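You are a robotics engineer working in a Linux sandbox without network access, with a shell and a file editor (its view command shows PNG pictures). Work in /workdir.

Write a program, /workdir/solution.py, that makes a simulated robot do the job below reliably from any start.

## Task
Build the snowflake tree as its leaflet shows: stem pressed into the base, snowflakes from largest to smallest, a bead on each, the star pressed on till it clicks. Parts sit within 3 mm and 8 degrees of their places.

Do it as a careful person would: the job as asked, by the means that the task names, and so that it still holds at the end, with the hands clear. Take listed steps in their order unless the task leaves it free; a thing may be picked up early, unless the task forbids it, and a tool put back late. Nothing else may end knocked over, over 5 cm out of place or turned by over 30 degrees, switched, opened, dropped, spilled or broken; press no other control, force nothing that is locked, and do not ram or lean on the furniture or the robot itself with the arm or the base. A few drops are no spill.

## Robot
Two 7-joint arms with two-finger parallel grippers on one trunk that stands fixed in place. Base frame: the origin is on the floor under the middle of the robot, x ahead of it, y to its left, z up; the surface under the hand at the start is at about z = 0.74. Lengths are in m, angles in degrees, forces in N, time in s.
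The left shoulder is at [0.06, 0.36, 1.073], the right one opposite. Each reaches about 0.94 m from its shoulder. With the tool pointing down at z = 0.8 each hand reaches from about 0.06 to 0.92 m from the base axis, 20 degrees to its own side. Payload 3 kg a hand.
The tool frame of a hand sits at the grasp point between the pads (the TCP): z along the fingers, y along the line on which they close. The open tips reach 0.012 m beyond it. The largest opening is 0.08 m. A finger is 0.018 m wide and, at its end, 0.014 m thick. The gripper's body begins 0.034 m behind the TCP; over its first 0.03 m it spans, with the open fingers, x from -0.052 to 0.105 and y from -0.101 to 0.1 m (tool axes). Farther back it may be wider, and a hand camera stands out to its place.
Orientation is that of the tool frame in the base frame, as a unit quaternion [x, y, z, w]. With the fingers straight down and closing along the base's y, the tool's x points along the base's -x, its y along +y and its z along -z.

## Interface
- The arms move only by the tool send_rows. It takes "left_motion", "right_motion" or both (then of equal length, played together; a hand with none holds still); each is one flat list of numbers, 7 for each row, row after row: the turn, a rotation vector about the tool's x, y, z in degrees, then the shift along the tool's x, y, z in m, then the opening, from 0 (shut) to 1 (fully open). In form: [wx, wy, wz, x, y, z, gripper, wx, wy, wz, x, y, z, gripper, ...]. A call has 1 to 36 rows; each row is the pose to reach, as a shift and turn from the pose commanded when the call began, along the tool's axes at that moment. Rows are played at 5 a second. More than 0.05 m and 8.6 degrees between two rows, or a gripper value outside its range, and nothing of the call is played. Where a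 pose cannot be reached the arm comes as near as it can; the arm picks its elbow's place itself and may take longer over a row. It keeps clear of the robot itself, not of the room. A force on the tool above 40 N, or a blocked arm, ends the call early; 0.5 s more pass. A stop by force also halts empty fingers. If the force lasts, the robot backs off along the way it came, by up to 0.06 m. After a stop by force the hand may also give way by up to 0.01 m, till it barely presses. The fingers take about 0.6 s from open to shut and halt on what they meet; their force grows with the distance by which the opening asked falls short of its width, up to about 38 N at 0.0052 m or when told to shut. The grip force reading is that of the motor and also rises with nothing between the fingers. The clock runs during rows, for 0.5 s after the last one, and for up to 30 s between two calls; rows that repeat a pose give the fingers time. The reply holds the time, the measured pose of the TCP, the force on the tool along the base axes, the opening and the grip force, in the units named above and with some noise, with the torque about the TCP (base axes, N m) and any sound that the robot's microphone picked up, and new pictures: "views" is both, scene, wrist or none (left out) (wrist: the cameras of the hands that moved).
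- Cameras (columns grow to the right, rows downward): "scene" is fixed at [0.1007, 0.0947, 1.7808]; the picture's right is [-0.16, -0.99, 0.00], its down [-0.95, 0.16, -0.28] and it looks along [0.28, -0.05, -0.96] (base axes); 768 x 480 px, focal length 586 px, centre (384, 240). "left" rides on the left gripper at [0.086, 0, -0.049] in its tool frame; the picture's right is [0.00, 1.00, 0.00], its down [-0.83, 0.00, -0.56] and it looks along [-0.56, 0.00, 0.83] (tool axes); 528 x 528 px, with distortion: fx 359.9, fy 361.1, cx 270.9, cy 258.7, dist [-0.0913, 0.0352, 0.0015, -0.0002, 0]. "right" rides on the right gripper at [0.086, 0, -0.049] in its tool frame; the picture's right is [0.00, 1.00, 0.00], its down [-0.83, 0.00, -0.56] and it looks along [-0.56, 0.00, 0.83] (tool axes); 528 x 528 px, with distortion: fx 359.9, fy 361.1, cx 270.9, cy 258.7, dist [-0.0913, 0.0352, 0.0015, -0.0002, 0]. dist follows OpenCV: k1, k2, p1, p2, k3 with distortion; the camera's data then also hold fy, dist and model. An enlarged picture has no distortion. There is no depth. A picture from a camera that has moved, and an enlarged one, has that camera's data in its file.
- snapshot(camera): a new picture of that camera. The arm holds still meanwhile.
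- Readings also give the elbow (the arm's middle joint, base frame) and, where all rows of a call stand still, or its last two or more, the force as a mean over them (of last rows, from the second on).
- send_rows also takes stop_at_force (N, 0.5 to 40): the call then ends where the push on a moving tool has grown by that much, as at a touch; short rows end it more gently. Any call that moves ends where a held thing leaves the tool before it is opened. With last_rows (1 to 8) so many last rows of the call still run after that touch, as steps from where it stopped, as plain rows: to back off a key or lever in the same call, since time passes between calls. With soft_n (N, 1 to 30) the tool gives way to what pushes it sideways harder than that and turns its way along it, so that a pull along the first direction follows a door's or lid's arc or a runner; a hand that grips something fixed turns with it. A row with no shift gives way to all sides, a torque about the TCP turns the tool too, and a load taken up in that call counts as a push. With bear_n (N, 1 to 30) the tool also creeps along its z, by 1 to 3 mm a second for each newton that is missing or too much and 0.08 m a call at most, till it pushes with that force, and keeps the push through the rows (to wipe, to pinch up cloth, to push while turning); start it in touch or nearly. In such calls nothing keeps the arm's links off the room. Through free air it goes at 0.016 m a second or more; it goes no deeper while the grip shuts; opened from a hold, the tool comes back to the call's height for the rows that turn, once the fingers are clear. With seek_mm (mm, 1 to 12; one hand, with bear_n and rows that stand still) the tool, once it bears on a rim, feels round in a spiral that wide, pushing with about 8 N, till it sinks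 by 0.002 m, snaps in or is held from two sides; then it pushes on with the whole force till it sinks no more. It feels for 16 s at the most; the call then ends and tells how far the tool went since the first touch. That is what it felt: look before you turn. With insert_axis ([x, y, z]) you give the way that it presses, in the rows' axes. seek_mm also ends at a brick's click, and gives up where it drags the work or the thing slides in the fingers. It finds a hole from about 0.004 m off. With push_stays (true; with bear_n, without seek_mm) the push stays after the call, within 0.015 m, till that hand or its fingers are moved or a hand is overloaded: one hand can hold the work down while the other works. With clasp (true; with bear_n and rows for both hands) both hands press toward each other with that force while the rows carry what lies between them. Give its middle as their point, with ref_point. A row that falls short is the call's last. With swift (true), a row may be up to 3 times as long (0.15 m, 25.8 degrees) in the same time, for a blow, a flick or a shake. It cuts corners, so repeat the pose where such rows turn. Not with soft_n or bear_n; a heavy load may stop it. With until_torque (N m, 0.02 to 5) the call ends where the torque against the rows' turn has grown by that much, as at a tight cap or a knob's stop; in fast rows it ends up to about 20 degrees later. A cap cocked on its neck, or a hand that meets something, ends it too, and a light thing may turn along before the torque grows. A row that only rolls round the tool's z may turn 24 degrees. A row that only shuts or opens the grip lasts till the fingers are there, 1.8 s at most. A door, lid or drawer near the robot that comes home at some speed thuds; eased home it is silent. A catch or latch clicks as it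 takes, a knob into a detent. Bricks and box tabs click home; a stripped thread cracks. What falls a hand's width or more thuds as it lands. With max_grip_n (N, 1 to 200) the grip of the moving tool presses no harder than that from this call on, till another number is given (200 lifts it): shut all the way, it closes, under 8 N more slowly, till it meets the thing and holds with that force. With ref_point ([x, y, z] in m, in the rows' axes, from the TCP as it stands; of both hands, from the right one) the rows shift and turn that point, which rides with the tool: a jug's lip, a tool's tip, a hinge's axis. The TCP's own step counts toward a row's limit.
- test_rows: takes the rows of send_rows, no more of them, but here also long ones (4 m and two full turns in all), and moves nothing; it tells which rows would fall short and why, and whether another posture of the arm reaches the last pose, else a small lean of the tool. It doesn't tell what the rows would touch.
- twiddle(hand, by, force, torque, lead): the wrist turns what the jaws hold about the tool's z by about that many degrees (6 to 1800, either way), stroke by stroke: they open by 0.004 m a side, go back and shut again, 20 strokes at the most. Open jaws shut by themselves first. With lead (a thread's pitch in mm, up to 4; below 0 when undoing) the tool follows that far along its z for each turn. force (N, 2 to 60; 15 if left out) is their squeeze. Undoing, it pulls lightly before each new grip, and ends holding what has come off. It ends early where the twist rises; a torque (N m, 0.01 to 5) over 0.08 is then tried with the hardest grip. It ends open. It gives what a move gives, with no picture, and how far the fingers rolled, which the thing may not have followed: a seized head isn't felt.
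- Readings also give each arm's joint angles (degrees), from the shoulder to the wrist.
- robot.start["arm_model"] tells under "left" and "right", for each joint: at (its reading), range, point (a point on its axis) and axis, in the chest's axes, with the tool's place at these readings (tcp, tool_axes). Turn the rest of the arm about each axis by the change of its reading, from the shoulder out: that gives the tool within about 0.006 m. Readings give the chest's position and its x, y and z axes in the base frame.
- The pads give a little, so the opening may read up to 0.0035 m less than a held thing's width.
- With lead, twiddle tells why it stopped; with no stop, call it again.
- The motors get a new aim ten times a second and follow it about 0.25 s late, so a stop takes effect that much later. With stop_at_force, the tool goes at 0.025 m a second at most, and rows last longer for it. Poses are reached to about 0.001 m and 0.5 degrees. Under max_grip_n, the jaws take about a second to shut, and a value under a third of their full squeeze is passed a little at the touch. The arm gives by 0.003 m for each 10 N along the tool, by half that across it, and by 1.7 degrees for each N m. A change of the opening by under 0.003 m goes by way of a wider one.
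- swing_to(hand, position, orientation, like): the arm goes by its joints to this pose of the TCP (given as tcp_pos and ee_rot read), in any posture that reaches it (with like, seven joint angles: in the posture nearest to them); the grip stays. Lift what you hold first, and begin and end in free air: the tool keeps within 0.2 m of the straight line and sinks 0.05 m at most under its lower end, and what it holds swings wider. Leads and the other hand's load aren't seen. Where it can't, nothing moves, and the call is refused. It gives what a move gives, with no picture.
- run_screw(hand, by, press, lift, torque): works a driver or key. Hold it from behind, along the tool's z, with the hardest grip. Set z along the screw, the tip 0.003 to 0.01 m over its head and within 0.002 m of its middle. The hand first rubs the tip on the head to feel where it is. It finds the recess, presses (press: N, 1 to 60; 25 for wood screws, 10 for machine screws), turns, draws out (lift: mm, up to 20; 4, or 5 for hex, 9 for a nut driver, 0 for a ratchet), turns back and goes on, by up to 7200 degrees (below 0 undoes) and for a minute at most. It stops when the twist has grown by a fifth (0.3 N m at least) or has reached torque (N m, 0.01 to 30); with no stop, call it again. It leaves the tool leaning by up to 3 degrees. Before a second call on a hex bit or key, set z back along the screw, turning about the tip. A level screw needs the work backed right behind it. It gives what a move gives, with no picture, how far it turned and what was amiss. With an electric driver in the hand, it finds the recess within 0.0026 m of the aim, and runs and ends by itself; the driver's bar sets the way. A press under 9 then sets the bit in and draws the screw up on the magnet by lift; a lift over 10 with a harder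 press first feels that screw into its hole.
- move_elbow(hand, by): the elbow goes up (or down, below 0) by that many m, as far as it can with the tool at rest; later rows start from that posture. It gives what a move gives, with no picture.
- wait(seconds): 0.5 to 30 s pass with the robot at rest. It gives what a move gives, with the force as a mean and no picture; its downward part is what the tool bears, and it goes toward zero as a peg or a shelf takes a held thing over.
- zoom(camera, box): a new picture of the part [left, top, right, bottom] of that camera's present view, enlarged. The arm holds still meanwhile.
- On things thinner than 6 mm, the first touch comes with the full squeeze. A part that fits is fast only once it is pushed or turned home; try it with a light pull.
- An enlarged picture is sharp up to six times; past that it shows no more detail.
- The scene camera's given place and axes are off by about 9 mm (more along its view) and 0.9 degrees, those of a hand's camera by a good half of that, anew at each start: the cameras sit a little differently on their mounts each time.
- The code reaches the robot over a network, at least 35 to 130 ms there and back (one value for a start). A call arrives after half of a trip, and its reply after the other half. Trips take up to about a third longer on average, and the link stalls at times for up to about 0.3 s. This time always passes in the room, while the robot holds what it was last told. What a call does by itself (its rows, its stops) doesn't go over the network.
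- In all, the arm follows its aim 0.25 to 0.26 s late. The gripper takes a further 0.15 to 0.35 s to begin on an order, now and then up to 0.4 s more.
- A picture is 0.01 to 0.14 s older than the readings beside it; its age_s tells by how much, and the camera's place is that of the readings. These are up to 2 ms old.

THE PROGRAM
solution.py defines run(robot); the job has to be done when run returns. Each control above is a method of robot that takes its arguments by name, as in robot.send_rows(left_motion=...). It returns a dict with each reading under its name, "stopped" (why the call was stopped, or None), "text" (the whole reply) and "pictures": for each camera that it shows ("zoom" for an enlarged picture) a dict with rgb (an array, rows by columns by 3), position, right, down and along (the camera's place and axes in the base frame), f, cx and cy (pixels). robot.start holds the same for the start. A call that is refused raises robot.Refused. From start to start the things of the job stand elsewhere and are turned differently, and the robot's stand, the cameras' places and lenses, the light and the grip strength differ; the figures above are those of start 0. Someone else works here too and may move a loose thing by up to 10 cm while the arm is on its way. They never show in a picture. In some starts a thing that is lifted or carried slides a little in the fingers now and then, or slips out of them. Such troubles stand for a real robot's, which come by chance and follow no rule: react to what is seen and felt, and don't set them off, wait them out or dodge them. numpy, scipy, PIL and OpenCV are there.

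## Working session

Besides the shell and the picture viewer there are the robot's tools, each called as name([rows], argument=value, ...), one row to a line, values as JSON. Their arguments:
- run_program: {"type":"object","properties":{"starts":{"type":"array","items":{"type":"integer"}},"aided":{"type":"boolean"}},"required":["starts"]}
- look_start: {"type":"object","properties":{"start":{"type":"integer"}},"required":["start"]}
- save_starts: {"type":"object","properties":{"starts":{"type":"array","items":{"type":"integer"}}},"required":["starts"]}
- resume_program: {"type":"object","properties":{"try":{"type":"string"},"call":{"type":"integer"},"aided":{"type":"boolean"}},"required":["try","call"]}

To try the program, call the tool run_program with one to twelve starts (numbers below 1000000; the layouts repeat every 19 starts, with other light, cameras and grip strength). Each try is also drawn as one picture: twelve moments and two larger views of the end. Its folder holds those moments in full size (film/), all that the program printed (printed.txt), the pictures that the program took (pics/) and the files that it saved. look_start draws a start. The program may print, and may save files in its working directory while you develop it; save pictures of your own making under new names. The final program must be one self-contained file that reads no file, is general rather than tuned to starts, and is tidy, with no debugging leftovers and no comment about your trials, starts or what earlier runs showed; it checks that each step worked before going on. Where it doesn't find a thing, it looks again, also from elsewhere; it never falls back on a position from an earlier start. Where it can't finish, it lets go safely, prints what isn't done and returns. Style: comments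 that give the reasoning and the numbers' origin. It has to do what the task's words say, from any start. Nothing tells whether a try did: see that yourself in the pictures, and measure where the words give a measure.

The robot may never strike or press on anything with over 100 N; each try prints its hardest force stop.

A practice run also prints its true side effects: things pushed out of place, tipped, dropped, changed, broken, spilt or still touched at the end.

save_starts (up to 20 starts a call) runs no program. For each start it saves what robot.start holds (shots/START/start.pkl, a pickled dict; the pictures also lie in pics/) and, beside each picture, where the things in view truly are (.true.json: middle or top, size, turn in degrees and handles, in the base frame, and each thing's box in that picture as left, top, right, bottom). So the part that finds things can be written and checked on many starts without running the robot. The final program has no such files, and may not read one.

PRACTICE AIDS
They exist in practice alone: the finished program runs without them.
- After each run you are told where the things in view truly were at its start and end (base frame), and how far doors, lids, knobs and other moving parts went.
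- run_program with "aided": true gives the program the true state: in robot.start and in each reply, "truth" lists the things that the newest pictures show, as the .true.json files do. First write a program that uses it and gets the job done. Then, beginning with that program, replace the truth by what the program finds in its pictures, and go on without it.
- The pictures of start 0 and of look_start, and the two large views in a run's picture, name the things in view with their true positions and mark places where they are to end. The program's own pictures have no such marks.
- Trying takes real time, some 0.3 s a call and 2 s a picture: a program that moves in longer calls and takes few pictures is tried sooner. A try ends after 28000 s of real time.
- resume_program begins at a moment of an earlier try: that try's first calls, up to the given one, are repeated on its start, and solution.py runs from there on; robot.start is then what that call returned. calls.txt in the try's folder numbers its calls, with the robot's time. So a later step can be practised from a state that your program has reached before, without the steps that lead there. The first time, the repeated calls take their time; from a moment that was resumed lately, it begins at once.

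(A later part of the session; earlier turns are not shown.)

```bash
        self.seat, self.room, self.most_fall = seat, Room(heights), most_fall

    def best_hand(self, arm, shape, placing, width, coming_from):
        """The cheapest hand pose that seats a part so held: (cost, pose, how far above it the hand has to stop)."""
        options = []
        for spin, flip in itertools.product(range(0, 360, shape.step or 15), (0, 180) if shape.flips else (0,)):
            hand = self.seat @ pose(turn_about("z", spin) @ turn_about("x", flip)) @ np.linalg.inv(placing)
            if hand[2, 2] < 0.1:
                options.append((angle_between(hand[:3, 2], -UP) / 12 + difference(hand, coming_from)[1] / 60
                                + max(arm.strain(hand), arm.strain(shifted(hand, UP * self.most_fall))), hand))
        best = np.inf, None, None
        for cost, hand in sorted(options, key=lambda option: option[0]):
            if cost >= best[0]:
                break
            fall = max(0.0, arm.rise_needed(hand, self.room.tight, width + SLACK) + TIP_ROOM)
            cost += 20 * fall + 12 * ramp(fall, QUIET_FALL, QUIET_FALL + 0.015)
            if fall <= self.most_fall and cost < best[0]:
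                best = cost, hand, fall
        return best


def plans(arms, part, heights, target, failed=()):
    """Ways to pick the part up and bring it to the target, cheapest first.

    The cost adds up the arm's strain, the hand's lean, its nearness to other things, the part's fall, and
    how many of the failed plans had much the same grip.
    """
    room = Room(heights)
    picks = []
    for (pads, width, cost), arm in itertools.product(grips(part.shape, part.place), arms):
        hand = pads @ pose(place=-UP * PAD_MIDDLE)
        cost += arm.strain(hand) + 15 * max(0.0, -arm.sign * hand[1, 3])  # each hand is best on its own side
        cost += 5 * sum(plan.arm is arm and np.all(np.less(difference(plan.hand, hand), (0.015, 25))) for plan in failed)
        if hand[2, 2] < -0.7 and cost < np.inf:
            picks.append((cost, arm, hand, width))
    found, ends = [], {}
    for cost, arm, hand, width in sorted(picks, key=lambda pick: pick[0]):
        if len(found) >= 4 and cost > found[0].cost:
            break
        rise = max(0.0, arm.rise_needed(hand, room.tight, width + SLACK) + TIP_ROOM)
        if rise > 0.0075:  # the part would be at the pads' very edge
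            continue
        hand = shifted(hand, UP * rise)
        cost += 300 * rise + 4 * ramp(arm.rise_needed(hand, room.easy, width + SLACK), 0, 0.01)
        placing = np.linalg.inv(hand) @ part.place
        key = arm, *np.round(placing[:3, 2:].ravel(), 3)  # grips that differ by a turn about the part's axis end alike
        if key not in ends:
            ends[key] = target.best_hand(arm, part.shape, placing, width, hand)
        more, end, fall = ends[key]
        if end is not None:
            found = sorted(found + [Plan(cost + more, part, arm, hand, width, end, fall)], key=lambda plan: plan.cost)
    return found


EOF
rm dev/p7_job.py
cat > dev/p7_scout.py <<'EOF'
# ------------------------------------------------------------------ looking

# Each hand's views for calibration and survey: aim from the mat's middle (y toward the hand's side), distance,
# heading and lean. Steep and slanting views from opposite sides tell the mat's height from the camera's
# seat; no heading is along the grid, whose thin lines drop out along rows of pixels.
SURVEY = [((0.0, 0.14), 0.40, 200, 25), ((0.0, 0.16), 0.44, 240, -5), ((0.03, 0.16), 0.44, 155, -5),
          ((0.0, 0.08), 0.44, 110, -5), ((0.0, 0.20), 0.38, 65, 34), ((0.02, 0.10), 0.37, 20, 34)]


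def framing(shape, place):
    """Points that an enlarged picture has to hold to show the part with a margin."""
    return apply(place, shape.corners * 1.15)


class Scout:
    """Both arms and what they know of the table. One arm works at a time, and the other is parked."""

    def __init__(self, robot):
        readings = dict(robot.start)
        self.arms = [Arm(robot, side, readings) for side in ("left", "right")]
        self.world = World()
        self.parked = set()
        self.unfound = []  # names and shapes of the parts whose place is not known

    def other(self, arm):
        return self.arms[arm is self.arms[0]]

    def viewpoint(self, arm, aim, distance, heading, lean):
        """The hand pose that has `aim` in the middle of the picture, moved toward easy reach if need be."""
        hand = pose(hand_turn(heading, lean))
        camera = hand @ arm.mount
        hand = shifted(hand, aim - distance * camera[:3, 2] - camera[:3, 3])
        easy = unit((arm.shoulder + [0.45, 0, 0] - hand[:3, 3]) * [1, 1, 0])
        return min((shifted(hand, easy * moved) for moved in np.arange(0, 0.25, 0.02)),
                   key=lambda moved: max(arm.strain(moved), 5))

    def view_from(self, arm, aim, distance, heading, lean):
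        """A list of the one view taken from there, or an empty one if the hand cannot get there."""
        hand = self.viewpoint(arm, aim, distance, heading, lean)
        if self.world.mat is not None:
            hand = shifted(hand, UP * max(0.0, arm.rise_needed(hand, widened(self.world.heights(), 0.02), arm.gap) + 0.03))
        if arm.strain(hand) > 5 or not self.reaches(arm, hand):
            return []
        self.go(arm, hand)
        return [arm.look()]

    def park(self, arm):
        """Out of the other hand's way, with the camera looking at the tree's top from the side."""
        if arm not in self.parked:
            aim = np.array([0.6, 0, 0.95]) if self.world.tree is None else self.world.tree[:3, 3] + UP * 0.15
            sight = aim - (arm.shoulder + [0.33, 0.15 * arm.sign, 0.02])
            lean = angle_between(unit(sight), -UP) - 34  # the camera looks 34 degrees off the fingers
            arm.travel(self.viewpoint(arm, aim, np.linalg.norm(sight), bearing(-sight), -lean), self.world.heights())
            arm.unwind()
            self.parked.add(arm)

    def reaches(self, arm, *poses):
        self.park(self.other(arm))
        return arm.reaches(*poses)

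    def go(self, arm, hand):
        self.park(self.other(arm))
        self.parked.discard(arm)
        arm.travel(hand, self.world.heights())

    def survey(self):
        """Find the mat, calibrate both cameras on it, map the ground and find the parts."""
        world, views = self.world, []
        height = TABLE_GUESS + MAT_THICKNESS
        for ahead, aside in ((0.58, 0.15), (0.45, 0.3), (0.72, 0.2), (0.6, 0.0)):
            for arm in self.arms:
                for view in self.view_from(arm, np.array([ahead, aside * arm.sign, height]), 0.52, 180, 15):
                    view.learn_cast()
                    views.append(view)
            mat = find_mat(views, height) if views else None
            if mat is not None:
                break
        else:
            raise GiveUp("the mat was not found")
        results = []
        for arm in reversed(self.arms):
            own = []
            for turn in (0, 12):  # a second round, turned a little, if the grid does not fit
                for (ahead, aside), distance, heading, lean in SURVEY:
                    own += self.view_from(arm, apply(mat, [ahead, aside * arm.sign, 0]), distance,
                                          (heading + turn) * arm.sign, lean)
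                *result, share = calibrate(own[::-1] if turn else own, arm.lens)
                if share > 0.7:
                    break
            else:
                raise GiveUp(f"the {arm.side} camera could not be calibrated")
            arm.lens.doubt = 0.0008
            results.append(result)
            views += own
        height, turn = np.mean(results, axis=0)
        sharper = find_mat(views, height)
        world.mat = pose(turn_about("z", wrapped(turn, 90)), [*(mat if sharper is None else sharper)[:2, 3], height])
        world.ground = map_ground(views, world.mat)
        self.unfound = ([("base", BASE), ("stem", STEM), ("star", STAR)] + [("bead", BEAD)] * 7
                        + [(f"flake {level + 1}", flake) for level, flake in enumerate(FLAKES)])
        self.find_in(views, world.on_mat(CELL_PLACES, 0.15))
        self.sweep()
        if self.unfound:
            raise GiveUp("these were not found: " + ", ".join(name for name, _ in self.unfound))
        for part in world.loose:
            world.note_fixture(part)

    def find_in(self, views, area, support=0.0):
        """Look for the unfound parts in these views, within an area of the map."""
        world = self.world
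        for name, shape in dict.fromkeys(self.unfound if views else ()):
            free = area & (world.ground < world.mat[2, 3] + 0.03)
            for part in world.loose:
                if part.shape.colour == shape.colour:
                    free &= ~within(part.place[:3, 3], 0.015)
            if world.tree is not None:
                free &= ~within(world.tree[:3, 3], 0.012)
            for place in find_all(shape, views, world, free, self.unfound.count((name, shape)), support):
                self.unfound.remove((name, shape))
                if shape is BASE:
                    world.tree = pose(world.mat[:3, :3], [*place[:2, 3], world.mat[2, 3] - BASE.bottom])
                    world.built = alone(BASE)
                else:
                    world.loose.append(Part(name, shape, place))

    def look_round(self, spot, distance):
        """Views of a spot from up to four sides, by the nearer empty hand."""
        arm = min(self.arms, key=lambda arm: (arm.load is not None, apart(arm.shoulder, spot)))
        aim = np.array([spot[0], spot[1], self.world.mat[2, 3]])
        return [view for heading, lean in ((230, 10), (160, 10), (90, 15), (30, 34))
                for view in self.view_from(arm, aim, distance, heading * arm.sign, lean)]

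    def search(self, views, area):
        """Look for the unfound parts on the ground, and then on top of other things."""
        for support in np.arange(0, self.world.heights()[area & (self.world.ground < self.world.mat[2, 3] + 0.03)].max()
                                 - self.world.mat[2, 3] + 0.005, 0.015):
            self.find_in(views, area, support)

    def sweep(self):
        """Look for the unfound parts over the whole mat and the table round it."""
        for ahead, aside in ((0, 0.2), (0, -0.2), (0.15, 0), (-0.12, 0), (0, 0.45), (0, -0.45)):
            if self.unfound:
                spot = apply(self.world.mat, [ahead, aside, 0])
                self.search(self.look_round(spot, 0.40), within(spot, 0.32))

    def find_tree_again(self):
        """The base lies loose, so someone may have moved it, with all that is on it."""
        world = self.world
        top, seat = self.tree_top()[-1]
        area = within(world.tree[:3, 3], 0.13)
        known = world.fixtures.copy()
        world.fixtures[within(world.tree[:3, 3], 0.16)] = world.tree[2, 3] + STEM.top  # it may be anywhere in there
        try:
            views = self.look_round(world.tree[:3, 3], 0.38)
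        finally:
            world.fixtures = known
        support = 0.0 if top is BASE else seat[2, 3] - BASE.bottom - 0.008
        fits = [fit(self.tree_top(), pose(world.tree[:3, :3], [*seed[:2, 3], world.tree[2, 3]]), views,
                    [0.01, 0.01, 3, 5, 5, 0.3]) for seed in sightings(top, views, world, area, 4, support)]
        place, quality = max(fits, key=lambda entry: entry[1], default=(None, 0.0))
        if quality < GOOD_FIT:
            raise Mishap("the tree is not found again")
        world.tree, world.sway = pose(world.tree[:3, :3], [*place[:2, 3], world.tree[2, 3]]), np.zeros(3)

    def inspect(self, arm, part):
        """Refine the part's place from where the hand is; returns how far it was off (m, degrees)."""
        shape, before = part.shape, part.place
        views = [arm.look(framing(shape, before))]
        place, quality = before, 0.0
        if shape is BEAD or abs(place[2, 2]) < 0.9999:
            place, quality = fit(alone(shape), place, views, [8, 8, 8, 5, 5, 1.5],
                                 tilts(20, 45, 70, 90) if shape is BEAD else (), reach=0.008)
            place = self.world.rested(shape, place)
        if abs(place[2, 2]) > 0.9999:  # one view tells little about height and tilt, but these are then known
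            place, quality = fit(alone(shape), place, views, [1, 1, 8, 5, 5, 0.5], reach=0.008)
        if quality < GOOD_FIT:
            raise Mishap("it is not where it was seen")
        part.place = self.world.rested(shape, shape.like(before, place))
        return difference(before, part.place)

    def inspect_load(self, arm, views):
        """Refine how the part lies in the fingers; returns how far it was off (m, degrees)."""
        load, shape = arm.load, arm.load.shape
        guess = arm.hand @ load.placing
        # It turns most easily about the line between the pads. The trial turns move its far end by 8 mm.
        pivot = pose(arm.hand[:3, :3], guess[:3, 3] if shape is BEAD else apply(arm.hand, UP * PAD_MIDDLE))
        lever = np.linalg.norm(apply(guess, shape.corners) - pivot[:3, 3], axis=1).max()
        step = min(11.0, np.degrees(0.008 / lever))
        turns = [(0, way * count * step, 0) for count in range(1, 4) for way in (1, -1)]
        place, quality = fit(STEM_OVER_BASE if shape is STEM else alone(shape), guess, views,
                             [4, 8, 4, 1.5 if shape is BEAD else 2.5, 1, 1.5], turns, pivot, 0.006 if shape is BEAD else 0.008)
        if quality < GOOD_FIT:
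            raise Mishap("it cannot be made out in the fingers")
        load.placing = np.linalg.inv(arm.hand) @ shape.like(guess, place)
        for view in views:
            mask = np.zeros_like(view.hidden)
            cover(mask, shape.pieces, place, view)
            view.hidden |= cv2.dilate(mask, disc(3))
        return difference(guess, arm.hand @ load.placing)

    def tree_top(self):
        """What shows of the tree from above: the stem above what is on it, and the base or the last flake."""
        built = self.world.built
        if len(built) == 1:
            return built
        stem = bare_stem(max([0.024] + [seat[2, 3] + shape.top for shape, seat in built[2:]]))
        return alone(stem) + [[entry for entry in built if entry[0].kind in ("base", "flake")][-1]]

    def inspect_tree(self, views):
        """Refine where the empty base stands, or later how the stem sways. False if the tree is not there."""
        world = self.world
        empty = len(world.built) == 1
        place, quality = fit(self.tree_top(), world.swayed_tree, views,
                             [0.01, 0.01, 0.01, 3, 3, 0.3] if empty else [1, 1, 0.1, 0.5, 0.5, 0.3])
        if quality < 0.35:  # the load and the fingers hide much of it
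            return False
        if empty:
            world.tree[:2, 3] = place[:2, 3]
        else:
            world.sway = (apply(place, UP * STEM.top) - world.tree[:3, 3]) * [1, 1, 0]
        return True


EOF
cat > dev/p8_job.py <<'EOF'
# ------------------------------------------------------------------ the job

TRIES = 8
GRIP_FORCE = {"flake": 25, "bead": 15, "stem": 200, "star": 200}  # 200 is no limit: these two are pressed


def seat_of(shape, level=0):
    """A part's place in the tree's frame. The collar is 24 mm high, a flake 4 mm and a bead 15 mm.

    The leaflet's view from above has the green flakes' tips and the star along the mat, and the white
    flakes' tips between the green ones.
    """
    height = {"stem": 0.0, "flake": 0.026 + 0.019 * level, "bead": 0.0355 + 0.019 * level, "star": 0.193}[shape.kind]
    return pose(turn_about("z", 90 if shape.colour in ("green", "gold") else 0), UP * height)


def entry_of(shape, level=0):
    """How far over its seat a part is when it just meets the base or the stem's tip."""
    return -STEM.bottom if shape is STEM else STEM.top - seat_of(shape, level)[2, 3] - shape.bottom


STEPS = ([("stem", STEM, 0)] + [(f"{shape.kind} {level + 1}", shape, level) for level, flake in enumerate(FLAKES)
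                                for shape in (flake, BEAD)] + [("star", STAR, 0)])
FINISHED_TREE = alone(BASE) + [(shape, seat_of(shape, level)) for _, shape, level in STEPS[:-1]]


class Builder(Scout):
    """Handles the parts, and sets right what goes wrong with them."""

    def __init__(self, robot):
        super().__init__(robot)
        self.troubles = Mishap, robot.Refused
        self.plan = None  # the one under way
        self.failed = []  # those that ended in a mishap

    @property
    def to_do(self):
        return [name for name, _, _ in STEPS[max(len(self.world.built) - 1, 0):]]

    # ---- taking and carrying

    def choose(self, parts, target):
        """A plan for the nearest of these parts that can be set down quietly, else for any; or None."""
        loud = None
        for part in sorted(parts, key=lambda part: apart(part.place[:3, 3], target.seat[:3, 3])):
            for plan in plans(self.arms, part, self.world.heights(part), target, self.failed)[:8]:
                if self.reaches(plan.arm, shifted(plan.hand, UP * 0.06), plan.hand,
                                shifted(plan.end, UP * (target.most_fall + 0.03)), shifted(plan.end, UP * plan.fall)):
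                    if plan.fall < QUIET_FALL + 0.005:
                        return plan
                    loud = loud or plan
                    break
        return loud

    def grip(self, plan):
        """Shut the fingers on the part. False if it has shifted so far that the grip has to be chosen anew."""
        self.plan = plan
        part, arm, hand, shape = plan.part, plan.arm, plan.hand, plan.part.shape
        placing = np.linalg.inv(hand) @ part.place
        above = UP * max(0.04, apply(part.place, shape.corners)[:, 2].max() + 0.027 - hand[2, 3])
        self.go(arm, shifted(hand, above))
        arm.set_fingers(plan.width + SLACK)
        shift, turn = self.inspect(arm, part)
        if shift > 0.003 or turn > 12:
            return False
        if shape is BEAD:
            hand = shifted(hand, part.place[:3, 3] - apply(hand, placing[:3, 3]))
        else:
            hand = part.place @ np.linalg.inv(placing)
        arm.settle(shifted(hand, above))
        if arm.feel_to(hand, 0.004) and arm.hand[2, 3] > hand[2, 3] + 0.003:
            raise Mishap("the fingers met something on the way down")
        arm.settle(pose(hand[:3, :3], [*hand[:2, 3], np.clip(arm.hand[2, 3], hand[2, 3], hand[2, 3] + 0.001)]))
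        if self.inspect(arm, part)[0] > 0.003:
            arm.line(shifted(arm.hand, above))
            return False
        tips = apply(hand, finger_skin(round(arm.gap * 1000)))[:, 2].min()
        if shape is not BEAD and tips < self.world.level_at(hand[:3, 3]) + 0.003:
            # A thin part that lies on the ground needs every millimetre of the pads: feel for the ground.
            arm.feel_to(shifted(hand, -UP * 0.005), 0.0007)
            arm.line(shifted(arm.hand, UP * 0.0005))
        arm.set_fingers(0.0, GRIP_FORCE[shape.kind])
        if not plan.width - 0.0045 < arm.gap < plan.width + 0.003:  # the pads give by up to 3.5 mm
            raise Mishap(f"the fingers closed to {arm.gap * 1000:.0f} mm, not on its {plan.width * 1000:.0f} mm")
        placing = np.linalg.inv(arm.hand) @ part.place
        if shape.kind != "flake":  # closing draws the part's axis into the middle between the pads
            placing[1, 3] -= apply(placing, apply(np.linalg.inv(placing), UP * PAD_MIDDLE) * UP)[1]
        arm.load = Load(shape, placing, arm.gap, arm.hand)
        self.world.loose.remove(part)
        return True

    def pick(self, plan):
        """Grip the part and lift it off its post. False if the grip has to be chosen anew."""
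        if not self.grip(plan):
            return False
        arm = plan.arm
        if arm.line(shifted(arm.hand, UP * 0.025), 0.005, stop_at_force=12):
            arm.line(arm.load.taken_at, 0.005, stop_at_force=12)
            arm.set_fingers(plan.width + SLACK)
            raise Mishap("it does not come free")
        return True

    def show_star(self, arm):
        """The hand's own camera sees only the star's edge, so turn its face to the parked camera for a look."""
        watcher, straight = self.other(arm), arm.hand
        face = bearing((straight @ arm.load.placing)[:3, 1])
        askew = wrapped(bearing(watcher.hand[:3, 3] - straight[:3, 3]) - face, 180)
        turned = pose(turn_about("z", askew - np.clip(askew, -35, 35)) @ straight[:3, :3], straight[:3, 3])
        if arm.strain(turned) < np.inf:
            arm.line(turned)
        points = framing(STAR, arm.hand @ arm.load.placing)
        view = watcher.look(points)
        arm.hide_in(view, HAND_BOXES)
        self.inspect_load(arm, [view, arm.look(points)])
        arm.line(straight)

    def bring(self, arm, target_of, entry, at_tree=True):
        """Hold the load true over its seat, 4 mm above where it starts to engage (`entry` over the seat).

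        Returns the hand pose that seats it and how far above that the hand has to stop.
        """
        load = arm.load

        def aim():
            _, hand, fall = target_of().best_hand(arm, load.shape, load.placing, load.gap + 0.001, arm.hand)
            if hand is None:
                raise Mishap("it lies in the fingers so that it cannot be seated")
            return hand, fall

        def look(below):
            points = framing(load.shape, arm.hand @ load.placing)
            if load.shape is STEM:  # its foot matters, and the base's hole
                points = points[STEM.corners[:, 2] < 0.03]
            views = [arm.look(np.vstack([points, points - UP * below]))]
            self.inspect_load(arm, views)
            return views

        for _ in range(3):
            self.go(arm, shifted(aim()[0], UP * (entry + 0.018)))
            if load.shape is STAR and abs(load.placing[1, 1]) > 0.7:
                self.show_star(arm)
            views = look(0.03)
            if not at_tree or self.inspect_tree(views):
                break
            arm.line(shifted(arm.hand, UP * 0.03))
            self.find_tree_again()
        else:
            raise Mishap("the tree cannot be made out under it")
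        for _ in range(4):
            hand, fall = aim()
            shift, turn = difference(arm.hand @ load.placing, shifted(hand, UP * (entry + 0.004)) @ load.placing)
            if shift < 0.0012 and turn < (4 if load.shape is BEAD else 2):
                return hand, fall
            if turn > 5:  # a large turn swings the part down, so it is made higher up
                arm.line(shifted(hand, UP * (entry + 0.018)))
            arm.settle(shifted(hand, UP * (entry + 0.004)), 0.0006)
            look(0.01)
        raise Mishap("it does not stay put in the fingers")

    def let_go(self, arm, above):
        """Open, and draw the hand straight up to that height."""
        arm.set_fingers(min(arm.gap + SLACK, FULL_OPENING))
        arm.line(shifted(arm.hand, UP * max(above - arm.hand[2, 3], 0.0)), 0.015)

    # ---- putting parts on the tree

    def tree_target(self, shape, level=0):
        """The seat, moved under the stem's tip as that sways."""
        world = self.world
        # A threaded part may be let go once it is 15 mm down the stem.
        most_fall = 0.002 if shape in (STEM, STAR) else entry_of(shape, level) - 0.015
        return Target(shifted(world.tree @ seat_of(shape, level), world.sway), world.heights(), most_fall)

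    def thread(self, arm, level):
        """Thread the load on the stem, take it down as far as the hand can go and let go."""
        world, load, shape = self.world, arm.load, arm.load.shape
        entry = entry_of(shape, level)
        for _ in range(4):
            hand, fall = self.bring(arm, lambda: self.tree_target(shape, level), entry)
            # On the tip it would tilt in the fingers under less force than can be felt, so look as well.
            stopped = arm.line(shifted(hand, UP * (entry - 0.010)), 0.002, stop_at_force=TOUCH)
            shift, turn = self.inspect_load(arm, [arm.look(framing(shape, arm.hand @ load.placing))])
            if not stopped and shift < 0.003 and turn < (12 if shape is BEAD else 5):
                break
            arm.line(shifted(arm.hand, UP * 0.025), 0.005)
        else:
            raise Mishap("it does not go onto the stem")
        _, truer, least = self.tree_target(shape, level).best_hand(arm, shape, load.placing, load.gap + 0.001, arm.hand)
        if truer is not None and difference(truer, hand)[1] < 6 and shape is not BEAD:
            hand, fall = truer, least
        # The way down ends on the upright, which also sets a swaying stem straight.
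        arm.feel_to(shifted(hand, UP * max(fall, 0.001) - world.sway), 0.004)
        self.let_go(arm, world.tree[2, 3] + STEM.top + 0.045)

    def press_home(self, arm):
        """Press the stem into the base, or the star onto the stem, till it clicks."""
        world, shape = self.world, arm.load.shape
        entry = entry_of(shape)
        for _ in range(4):
            hand, _ = self.bring(arm, lambda: self.tree_target(shape), entry)
            arm.line(shifted(hand, UP * 0.002), 0.001, stop_at_force=TOUCH + 1)
            if arm.hand[2, 3] - hand[2, 3] > entry - 0.005:  # on the rim: feel round for the hole
                arm.send([arm.hand] * 5, bear_n=8, seek_mm=3, insert_axis=(-UP @ arm.hand[:3, :3]).tolist())
            if arm.hand[2, 3] - hand[2, 3] < entry - 0.005:
                # The click comes at 8 to 15 N. The arm gives 3 mm for each 10 N, hence the long stroke.
                for force in (16, 24, 32):
                    if not arm.clicked:
                        arm.line(shifted(arm.hand, UP * (hand[2, 3] - 0.012 - arm.hand[2, 3])), 0.0007,
                                 stop_at_force=force)
            if arm.clicked:
                break
            arm.line(shifted(hand, UP * (entry + 0.018)), 0.004)
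        else:
            raise Mishap("it does not click home")
        arm.line(shifted(arm.hand, -world.sway), 0.001, stop_at_force=10)
        world.sway = np.zeros(3)
        self.let_go(arm, (world.tree @ seat_of(shape))[2, 3] + shape.top + 0.045)

    def check_seat(self, views, level):
        """Look for the plan's part on the tree. True if it is there: then it counts as built, or as loose if amiss."""
        world, part, shape = self.world, self.plan.part, self.plan.part.shape
        seat = seat_of(shape, level)
        turns = [(0, 0, turn) for turn in (10, -10, 20, -20, 30) if shape.step]
        group = alone(bare_stem(0.024) if shape is STEM else shape)
        place, quality = fit(group, world.swayed_tree @ seat, views, [3, 3, 8, 1.5, 1.5, 4], turns, reach=0.006)
        found = np.linalg.inv(world.swayed_tree @ seat) @ place
        if quality < GOOD_FIT or apart(found[:3, 3], (0, 0)) > 0.005 or found[2, 3] < -0.006:
            return False
        # The job allows 8 degrees; 2 of them are left for the fit's error.
        turned = shape.step and abs(wrapped(bearing(found[:3, 0]), shape.step)) > 6
        if self.plan.arm.clicked if shape in (STEM, STAR) else found[2, 3] < 0.006 and not turned:
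            world.built.append((shape, seat @ pose(turn_about("z", bearing(found[:3, 0]) if shape.step else 0))))
        else:
            print(f"{part.name}: it is on the tree, but not in its seat")
            world.loose.append(Part(part.name, shape, place))
        return True

    def put_on(self, shape, level):
        """One try at putting a part of this shape on the tree."""
        world = self.world
        self.sweep_for(shape)
        parts = [part for part in world.loose if part.shape is shape]
        plan = self.choose(parts, self.tree_target(shape, level))
        if plan is None:
            self.set_aside(parts)
        elif self.pick(plan):
            arm = plan.arm
            arm.clicked = False
            if shape in (STEM, STAR):
                self.press_home(arm)
            else:
                self.thread(arm, level)
            points = np.vstack([framing(shape, world.tree @ seat_of(shape, level)), apply(world.tree, ring(0.01, STEM.top))])
            views = [arm.look(points)] + ([self.other(arm).look(points)] if shape is STAR else [])
            if not self.check_seat(views, level):
                raise Mishap("it is not seen in its seat")
            if shape is not STAR:
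                self.inspect_tree(views)

    # ---- moving parts about, and setting mishaps right

    def sweep_for(self, shape):
        """Make sure that the place of a part of this shape is known."""
        if all(part.shape is not shape for part in self.world.loose):
            self.sweep()
        if all(part.shape is not shape for part in self.world.loose):
            raise GiveUp(f"{self.to_do[0]} is not found")

    def free_seat(self, shape, side):
        """A place on the mat with room for the part and the fingers, before the tree and toward that side of it."""
        world = self.world
        flat = (abs(world.heights() - world.mat[2, 3]) < 0.001) & ~within(world.tree[:3, 3], 0.1)
        room = ndimage.distance_transform_edt(flat) * CELL
        handy = world.tree[:2, 3] + [-0.11, 0.1 * np.sign(side[1] - world.tree[1, 3])]
        costs = np.linalg.norm(CELL_PLACES - handy, axis=-1) + 20 * np.maximum(shape.radius + 0.025 - room, 0)
        return pose(place=[*CELL_PLACES.reshape(-1, 2)[np.argmin(costs)], world.mat[2, 3] - shape.bottom])

    def set_aside(self, parts):
        """Move one of these flakes or beads, which no hand can bring to the tree, to where that is easier."""
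        world, shape = self.world, parts[0].shape
        target = Target(self.free_seat(shape, parts[0].place[:3, 3]), world.heights(), 0.008)
        plan = None if shape in (STEM, STAR) else self.choose(parts, target)
        if plan is None:
            raise GiveUp(f"no hand can bring {parts[0].name} to the tree")
        if self.pick(plan):
            hand, fall = self.bring(plan.arm, lambda: target, 0.01, at_tree=False)
            plan.arm.feel_to(shifted(hand, UP * max(fall - TIP_ROOM, 0.0005)), 0.002)
            place = pose((plan.arm.hand @ plan.arm.load.placing)[:3, :3], target.seat[:3, 3])
            self.let_go(plan.arm, place[2, 3] + 0.05)
            world.loose.append(Part(plan.part.name, shape, world.rested(shape, shape.upright(place))))

    def make_room(self):
        """Move the beads that could not be reached once the tree stands beside them."""
        target = self.tree_target(BEAD, len(FLAKES) - 1)
        for part in [part for part in self.world.loose if part.shape is BEAD]:
            if not plans(self.arms, part, self.world.heights(part, FINISHED_TREE), target):
                with contextlib.suppress(GiveUp):  # it may yet be reached while the tree is low
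                    self.attempt(0, self.set_aside, [part])

    def put_down(self, arm):
        """Lower the load as it was taken and let go: stem and star onto their holders, the others onto the mat."""
        load, hand = arm.load, arm.load.taken_at
        if load.shape not in (STEM, STAR):
            hand = shifted(hand, self.free_seat(load.shape, hand[:3, 3])[:3, 3] - apply(hand, load.placing[:3, 3]))
        self.go(arm, shifted(hand, UP * 0.04))
        arm.feel_to(hand, 0.002)

    def free_hand(self, arm):
        """Leave the hand empty and 5 cm over what it worked on."""
        for _ in range(2):
            if arm.load:
                with contextlib.suppress(*self.troubles):
                    self.put_down(arm)
                    break
        self.let_go(arm, arm.hand[2, 3] + 0.05)

    def attempt(self, level, action, *arguments):
        """Do it; after a mishap, free the hand and find the part again, first round where the hand was."""
        self.plan = None
        try:
            action(*arguments)
        except self.troubles as trouble:
            print(f"{self.to_do[0]}: {trouble}")
            if self.plan is None:
                return
            self.failed.append(self.plan)
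            arm, part = self.plan.arm, self.plan.part
            untouched = part in self.world.loose
            self.free_hand(arm)
            spot = part.place[:3, 3] if untouched else arm.hand[:3, 3]
            if untouched:
                self.world.loose.remove(part)
            self.unfound.append((part.name, part.shape))
            with contextlib.suppress(*self.troubles):
                views = self.look_round(spot, 0.30)
                if action == self.put_on and apart(spot, self.world.tree[:3, 3]) < 0.1 and self.check_seat(views, level):
                    self.unfound.pop()
                else:
                    self.search(views, within(spot, 0.2))
                    self.sweep()

    def build(self):
        self.survey()
        self.make_room()
        for name, shape, level in STEPS:
            for _ in range(TRIES):
                if name in self.to_do:
                    self.attempt(level, self.put_on, shape, level)
            if name in self.to_do:
                raise GiveUp(f"{name} would not go on")

    def stand_back(self):
        """Leave both hands empty and clear of the work."""
        for arm in sorted(self.arms, key=lambda arm: arm in self.parked):
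            with contextlib.suppress(*self.troubles):
                if arm.load:
                    self.free_hand(arm)
                self.park(arm)


def run(robot):
    builder = Builder(robot)
    try:
        builder.build()
        print("The tree is built.")
    except (GiveUp, Mishap, robot.Refused) as reason:
        print(f"Stopped, because {reason}. Not done: {', '.join(builder.to_do)}.")
    finally:
        builder.stand_back()
EOF
cat > /tmp/e.py <<'EOF'
exec(open('dev/ed.py').read())
edit('p2_calib.py',("def calibrate(views):","def calibrate(views, lens):"),("    lens = views[0].lens\n",""))
edit('p3_shapes.py',('''        return place @ pose(turn_about("x", 180)) if self.flips and place[2, 2] < 0 else place
''','''        return place @ pose(turn_about("x", 180)) if self.flips and place[2, 2] < 0 else place

    def like(self, before, place):
        """The same placing, but turned about z as it was before if the shape is round."""
        return place if self.step else pose(turn_between(before[:3, 2], place[:3, 2]) @ before[:3, :3], place[:3, 3])
'''))
s=open('dev/debug.py').read()
s=s.replace('''_fit_group = fit_group
def fit_group(group, guess, views, doubt, pivot=None, reach=0.005):
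    place, q = _fit_group(group, guess, views, doubt, pivot, reach)''','''_fit = fit
def fit(group, guess, views, doubt, turns=(), pivot=None, reach=0.005):
    place, q = _fit(group, guess, views, doubt, turns, pivot, reach)''')
s=s.replace("who = (f.f_back if f.f_code.co_name == 'fit' else f).f_code.co_name","who = f.f_code.co_name")
s=s.replace("        if _S['truth']:\n            _pk.dump","        if _S['truth'] or q < .6:\n            _pk.dump")
s=s.replace("def find_all(shape, views, world, area, wanted):\n    _S['quiet'] = True; r = _find_all(shape, views, world, area, wanted)","def find_all(shape, views, world, area, wanted, support=0.0):\n    _S['quiet'] = True; r = _find_all(shape, views, world, area, wanted, support)")
s=s.replace("_say('  MISSING', shape.kind, wanted-len(r))","_say('  MISSING', shape.kind, wanted-len(r), support)")
s=s.replace("def calibrate(views):\n    r = _calibrate(views)","def calibrate(views, lens):\n    r = _calibrate(views, lens)")
s=s.replace("'%s %s %s' % (r[0].name, r[1].side, _hs(r[2])))","'%s %s %s cost %.1f fall %.3f' % (r.part.name, r.arm.side, _hs(r.hand), r.cost, r.fall))")
s=s.replace("('pick', 'thread', 'press_home', 'set_aside', 'search'): _wrap(_n)","('pick', 'thread', 'press_home', 'set_aside', 'look_round', 'put_down', 'find_tree_again'): _wrap(_n)\n_wrap('check_seat', lambda a, r: str(r))\n_it = Builder.inspect_tree\ndef _itree(self, views):\n    r = _it(self, views); _say('  tree', r, self.world.tree[:2,3], 'sway', (self.world.sway[:2]*1e3).round(1)); return r\nBuilder.inspect_tree = _itree")
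s=s.replace("if name not in ('choose', 'bring')","if name not in ('choose', 'bring', 'check_seat')")
s=s.replace("if name == 'send_rows' and (r['stopped'] or extra) or name == 'test_rows' and extra:","if name in ('move_elbow', 'swing_to'): _say('   ', name)\n            if name == 'send_rows' and (r['stopped'] or extra) or name == 'test_rows' and extra:")
open('dev/debug.py','w').write(s)
s=open('dev/off.py').read().replace("calibrate(vs[1:])","calibrate(vs[1:],lens)"); open('dev/off.py','w').write(s)
EOF
python /tmp/e.py; dev/build.sh; python -m pyflakes solution.py 2>&1 | head; time python dev/t10.py
```

```text
1786 solution.py
python3.13: No module named pyflakes
[ 0.648 -0.029  0.752]
[ 0.649 -0.029  0.752] 0.0
ground 3.2591099739074707
base red wooden bea [ 81.  -87.5  15. ] tilt 0/0 yaw 0.0 t 1.2
stem tree stem [  0.3   0.3 -77. ] tilt 0/0 yaw -0.0 t 8.9
star gold star topp [0.2 0.4 5. ] tilt 0/0 yaw -0.1 t 5.2
bead red wooden bea [-0.1  0.3  0.5] tilt 0/0 yaw 0.0 t 15.5
bead red wooden bea [0.1 0.4 0.5] tilt 0/0 yaw 0.0 t 15.5
bead red wooden bea [0.2 0.3 0.5] tilt 0/0 yaw -0.0 t 15.5
bead red wooden bea [-0.3  0.7  0.5] tilt 0/180 yaw -0.0 t 15.5
bead red wooden bea [0.2 1.1 0.5] tilt 0/180 yaw -0.0 t 15.5
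bead red wooden bea [1.  1.1 1. ] tilt 50/54 yaw 0.0 t 15.5
bead red wooden bea [0.5 0.7 0.5] tilt 0/180 yaw -0.0 t 15.5
flake huge green sno [-0.3  0.7  0. ] tilt 0/0 yaw 0.2 t 5.5
flake large white sn [0.1 0.3 0. ] tilt 0/0 yaw -0.0 t 5.8
flake large green sn [-0.5  0.4  0. ] tilt 0/0 yaw 0.1 t 4.7
flake medium white s [0.  0.3 0. ] tilt 0/0 yaw 0.0 t 4.9
flake medium green s [0.1 0.5 0. ] tilt 0/0 yaw 0.2 t 5.8
flake small white sn [0.3 0.4 0. ] tilt 0/0 yaw 0.0 t 3.6
flake small green sn [-0.2  0.3  0. ] tilt 0/0 yaw 0.2 t 7.8
[ 0.65  -0.078  0.752]
[ 0.651 -0.079  0.752] 0.0
ground 2.8850717544555664
bead red wooden bea [0.4 0.5 0.1] tilt 13/0 yaw -0.0 t 21.9
bead red wooden bea [1.5 0.  0.5] tilt 0/0 yaw 0.0 t 21.9
bead red wooden bea [1.8 0.3 0.5] tilt 0/0 yaw -0.0 t 21.9
bead red wooden bea [1.3 0.4 0.5] tilt 0/0 yaw 0.0 t 21.9
bead red wooden bea [1.2 0.4 0.5] tilt 0/0 yaw -0.0 t 21.9
bead red wooden bea [1.3 0.1 0.5] tilt 0/180 yaw 0.0 t 21.9
bead red wooden bea [ 0.   0.2 -0.8] tilt 63/55 yaw 0.0 t 21.9
real	2m36.897s
user	1m53.344s
sys	0m15.597s
```

run_program(starts=[0,1,5,8], aided=true)

```text
start 0: the program ran to its end; ended at 906 s after 496 calls; force stops 0; side effects: none; picture: runs/016_start0/film.png
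truly, at the start (base frame, m): huge green snowflake middle [0.535, 0.3, 0.766], turned -90.0 degrees; red wooden bead middle [0.337, 0.014, 0.759], turned -91.0 degrees; large white snowflake middle [0.54, -0.255, 0.766], turned -67.0 degrees; red wooden bead middle [0.293, -0.088, 0.759], turned 1.0 degrees; large green snowflake middle [0.39, 0.29, 0.766], turned -44.0 degrees; red wooden bead middle [0.409, -0.073, 0.759], turned 118.0 degrees; medium white snowflake middle [0.4, -0.25, 0.766], turned -21.0 degrees; red wooden bead middle [0.371, -0.124, 0.759], turned -174.0 degrees; medium green snowflake middle [0.55, 0.165, 0.766], turned 2.0 degrees; red wooden bead middle [0.358, 0.113, 0.759], turned -2.0 degrees; small white snowflake middle [0.555, -0.125, 0.766], turned 25.0 degrees; red wooden bead middle [0.295, 0.019, 0.759], turned 50.0 degrees; small green snowflake middle [0.44, 0.17, 0.766], turned 48.0 degrees; red wooden bead middle [0.299, 0.097, 0.759], turned 59.0 degrees; tree stem middle [0.45, -0.13, 0.845], turned -90.0 degrees; gold star topper middle [0.335, -0.175, 0.783], turned -90.0 degrees
truly, at the end (base frame, m): huge green snowflake middle [0.49, 0.019, 0.8], turned -91.0 degrees; large white snowflake middle [0.49, 0.019, 0.819], turned -60.0 degrees; red wooden bead middle [0.49, 0.018, 0.923], turned -4.0 degrees; large green snowflake middle [0.49, 0.019, 0.838], turned -30.0 degrees; medium white snowflake middle [0.49, 0.018, 0.856], turned 0.0 degrees; red wooden bead middle [0.491, 0.018, 0.866], turned -177.0 degrees; medium green snowflake middle [0.49, 0.019, 0.875], turned 30.0 degrees; red wooden bead middle [0.489, 0.019, 0.847], turned -3.0 degrees; small white snowflake middle [0.49, 0.018, 0.894], turned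 0.0 degrees; red wooden bead middle [0.49, 0.018, 0.885], turned 70.0 degrees; small green snowflake middle [0.491, 0.018, 0.913], turned 30.0 degrees; red wooden bead middle [0.491, 0.019, 0.904], turned 61.0 degrees; tree stem middle [0.49, 0.019, 0.852], turned -87.0 degrees; gold star topper middle [0.49, 0.017, 0.963], turned -90.0 degrees; address label middle [0.575, 0.46, 0.815], turned -90.0 degrees; red mailer right inner wall middle [0.41, 0.522, 0.741], turned to 0.0 degrees (shut 90.0, open 0.0)
truly, parts that move: red mailer right inner wall turns from 90 (shut) to 0 (open) degrees: 0 at the start, 0 to 0 on the way, 0 at the end
bead 5: the fingers closed to 0 mm, not on its 21 mm
The tree is built.

start 1: the program ran to its end; ended at 791 s after 444 calls; force stops 0; side effects: none; picture: runs/016_start1/film.png
truly, at the start (base frame, m): huge green snowflake middle [0.735, 0.15, 0.766], turned -90.0 degrees; red wooden bead middle [0.608, -0.054, 0.759], turned 2.0 degrees; large white snowflake middle [0.74, -0.405, 0.766], turned -67.0 degrees; red wooden bead middle [0.851, -0.133, 0.747], turned 5.0 degrees; large green snowflake middle [0.59, 0.14, 0.766], turned -44.0 degrees; red wooden bead middle [0.461, -0.153, 0.747], turned 46.0 degrees; medium white snowflake middle [0.6, -0.4, 0.766], turned -21.0 degrees; red wooden bead middle [0.581, -0.204, 0.759], turned -37.0 degrees; medium green snowflake middle [0.75, 0.015, 0.766], turned 2.0 degrees; red wooden bead middle [0.521, 0.048, 0.759], turned -21.0 degrees; small white snowflake middle [0.755, -0.275, 0.766], turned 25.0 degrees; red wooden bead middle [0.639, -0.529, 0.747], turned 108.0 degrees; small green snowflake middle [0.64, 0.02, 0.766], turned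 48.0 degrees; red wooden bead middle [0.502, -0.25, 0.759], turned -80.0 degrees; tree stem middle [0.65, -0.28, 0.845], turned -90.0 degrees; gold star topper middle [0.535, -0.325, 0.783], turned -90.0 degrees
truly, at the end (base frame, m): huge green snowflake middle [0.692, -0.128, 0.8], turned -147.0 degrees; large white snowflake middle [0.691, -0.129, 0.819], turned -60.0 degrees; red wooden bead middle [0.851, -0.133, 0.747], turned 5.0 degrees; large green snowflake middle [0.691, -0.129, 0.838], turned -90.0 degrees; red wooden bead middle [0.691, -0.13, 0.866], turned 45.0 degrees; medium white snowflake middle [0.691, -0.129, 0.857], turned 0.0 degrees; red wooden bead middle [0.692, -0.129, 0.828], turned -33.0 degrees; medium green snowflake middle [0.691, -0.13, 0.875], turned -30.0 degrees; red wooden bead middle [0.691, -0.13, 0.885], turned -33.0 degrees; small white snowflake middle [0.691, -0.13, 0.894], turned 0.0 degrees; red wooden bead middle [0.691, -0.13, 0.904], turned 147.0 degrees; small green snowflake middle [0.691, -0.131, 0.913], turned 30.0 degrees; red wooden bead middle [0.691, -0.129, 0.847], turned -83.0 degrees; tree stem middle [0.691, -0.129, 0.852], turned -84.0 degrees; gold star topper middle [0.535, -0.325, 0.783], turned -90.0 degrees; red mailer right front ear middle [0.525, 0.445, 0.741], turned to -0.0 degrees (shut 90.0, open 0.0)
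truly, parts that move: red mailer right front ear turns from 90 (shut) to 0 (open) degrees: -0 at the start, -0 to -0 on the way, -0 at the end; red mailer right inner wall turns from 90 (shut) to 0 (open) degrees: 0 at the start, 0 to 0 on the way, 0 at the end
Stopped, because no hand can bring bead to the tree. Not done: bead 7, star.

start 5: the program ran to its end; ended at 832 s after 459 calls; force stops 0; side effects: none; picture: runs/016_start5/film.png
truly, at the start (base frame, m): huge green snowflake middle [0.585, 0.3, 0.766], turned -90.0 degrees; red wooden bead middle [0.319, -0.021, 0.747], turned -150.0 degrees; large white snowflake middle [0.59, -0.255, 0.766], turned -67.0 degrees; red wooden bead middle [0.442, 0.077, 0.759], turned 174.0 degrees; large green snowflake middle [0.44, 0.29, 0.766], turned -44.0 degrees; red wooden bead middle [0.659, 0.033, 0.759], turned -97.0 degrees; medium white snowflake middle [0.45, -0.25, 0.766], turned -21.0 degrees; red wooden bead middle [0.62, -0.024, 0.759], turned -103.0 degrees; medium green snowflake middle [0.6, 0.165, 0.766], turned 2.0 degrees; red wooden bead middle [0.371, 0.163, 0.759], turned 77.0 degrees; small white snowflake middle [0.605, -0.125, 0.766], turned 25.0 degrees; red wooden bead middle [0.464, -0.07, 0.759], turned -68.0 degrees; small green snowflake middle [0.49, 0.17, 0.766], turned 48.0 degrees; red wooden bead middle [0.558, 0.102, 0.759], turned -177.0 degrees; tree stem middle [0.5, -0.13, 0.845], turned -90.0 degrees; gold star topper middle [0.385, -0.175, 0.783], turned -90.0 degrees
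truly, at the end (base frame, m): huge green snowflake middle [0.54, 0.021, 0.8], turned -90.0 degrees; red wooden bead middle [0.541, 0.021, 0.904], turned -138.0 degrees; large white snowflake middle [0.541, 0.02, 0.819], turned -60.0 degrees; red wooden bead middle [0.541, 0.02, 0.847], turned 176.0 degrees; large green snowflake middle [0.54, 0.021, 0.838], turned -30.0 degrees; red wooden bead middle [0.659, 0.033, 0.759], turned -97.0 degrees; medium white snowflake middle [0.541, 0.021, 0.856], turned 0.0 degrees; red wooden bead middle [0.54, 0.02, 0.828], turned -147.0 degrees; medium green snowflake middle [0.541, 0.021, 0.875], turned 30.0 degrees; red wooden bead middle [0.541, 0.02, 0.885], turned 77.0 degrees; small white snowflake middle [0.54, 0.021, 0.894], turned -2.0 degrees; red wooden bead middle [0.54, 0.021, 0.866], turned -101.0 degrees; small green snowflake middle [0.541, 0.021, 0.913], turned 30.0 degrees; tree stem middle [0.54, 0.021, 0.852], turned -86.0 degrees; gold star topper middle [0.385, -0.175, 0.783], turned -90.0 degrees; address label middle [0.625, 0.46, 0.815], turned -90.0 degrees
stem: it is not where it was seen
bead 4: it is not where it was seen
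Stopped, because no hand can bring bead to the tree. Not done: bead 7, star.

start 8: the program ran to its end; ended at 1010 s after 602 calls; force stops 0; side effects: none; picture: runs/016_start8/film.png
truly, at the start (base frame, m): huge green snowflake middle [0.635, 0.2, 0.766], turned -90.0 degrees; red wooden bead middle [0.513, -0.113, 0.759], turned -8.0 degrees; large white snowflake middle [0.64, -0.355, 0.766], turned -67.0 degrees; red wooden bead middle [0.48, -0.151, 0.759], turned 24.0 degrees; large green snowflake middle [0.49, 0.19, 0.766], turned -44.0 degrees; red wooden bead middle [0.559, -0.188, 0.759], turned 32.0 degrees; medium white snowflake middle [0.5, -0.35, 0.766], turned -21.0 degrees; red wooden bead middle [0.503, -0.225, 0.759], turned 171.0 degrees; medium green snowflake middle [0.65, 0.065, 0.766], turned 2.0 degrees; red wooden bead middle [0.496, -0.016, 0.759], turned -179.0 degrees; small white snowflake middle [0.655, -0.225, 0.766], turned 25.0 degrees; red wooden bead middle [0.393, -0.374, 0.759], turned -112.0 degrees; small green snowflake middle [0.54, 0.07, 0.766], turned 48.0 degrees; red wooden bead middle [0.365, -0.202, 0.747], turned -49.0 degrees; tree stem middle [0.55, -0.23, 0.845], turned -90.0 degrees; gold star topper middle [0.435, -0.275, 0.783], turned -90.0 degrees
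truly, at the end (base frame, m): huge green snowflake middle [0.59, -0.08, 0.8], turned -90.0 degrees; red wooden bead middle [0.589, -0.081, 0.885], turned -12.0 degrees; large white snowflake middle [0.59, -0.08, 0.819], turned -60.0 degrees; red wooden bead middle [0.589, -0.081, 0.828], turned 25.0 degrees; large green snowflake middle [0.589, -0.081, 0.838], turned -30.0 degrees; red wooden bead middle [0.589, -0.081, 0.866], turned 47.0 degrees; medium white snowflake middle [0.589, -0.08, 0.857], turned 0.0 degrees; red wooden bead middle [0.59, -0.08, 0.847], turned 166.0 degrees; medium green snowflake middle [0.589, -0.081, 0.875], turned 30.0 degrees; small white snowflake middle [0.589, -0.081, 0.894], turned 0.0 degrees; red wooden bead middle [0.589, -0.081, 0.923], turned -84.0 degrees; small green snowflake middle [0.589, -0.081, 0.913], turned 29.0 degrees; red wooden bead middle [0.589, -0.081, 0.904], turned -52.0 degrees; tree stem middle [0.589, -0.08, 0.852], turned -73.0 degrees; gold star topper middle [0.589, -0.082, 0.963], turned -90.0 degrees; red mailer right front ear middle [0.425, 0.495, 0.741], turned to -0.0 degrees (shut 90.0, open 0.0)
truly, parts that move: red mailer right inner wall turns from 90 (shut) to 0 (open) degrees: 0 at the start, 0 to 0 on the way, 0 at the end; red mailer right front ear turns from 90 (shut) to 0 (open) degrees: -0 at the start, -0 to -0 on the way, -0 at the end
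bead 1: it does not stay put in the fingers
bead 4: the fingers closed to 0 mm, not on its 21 mm
The tree is built.
```

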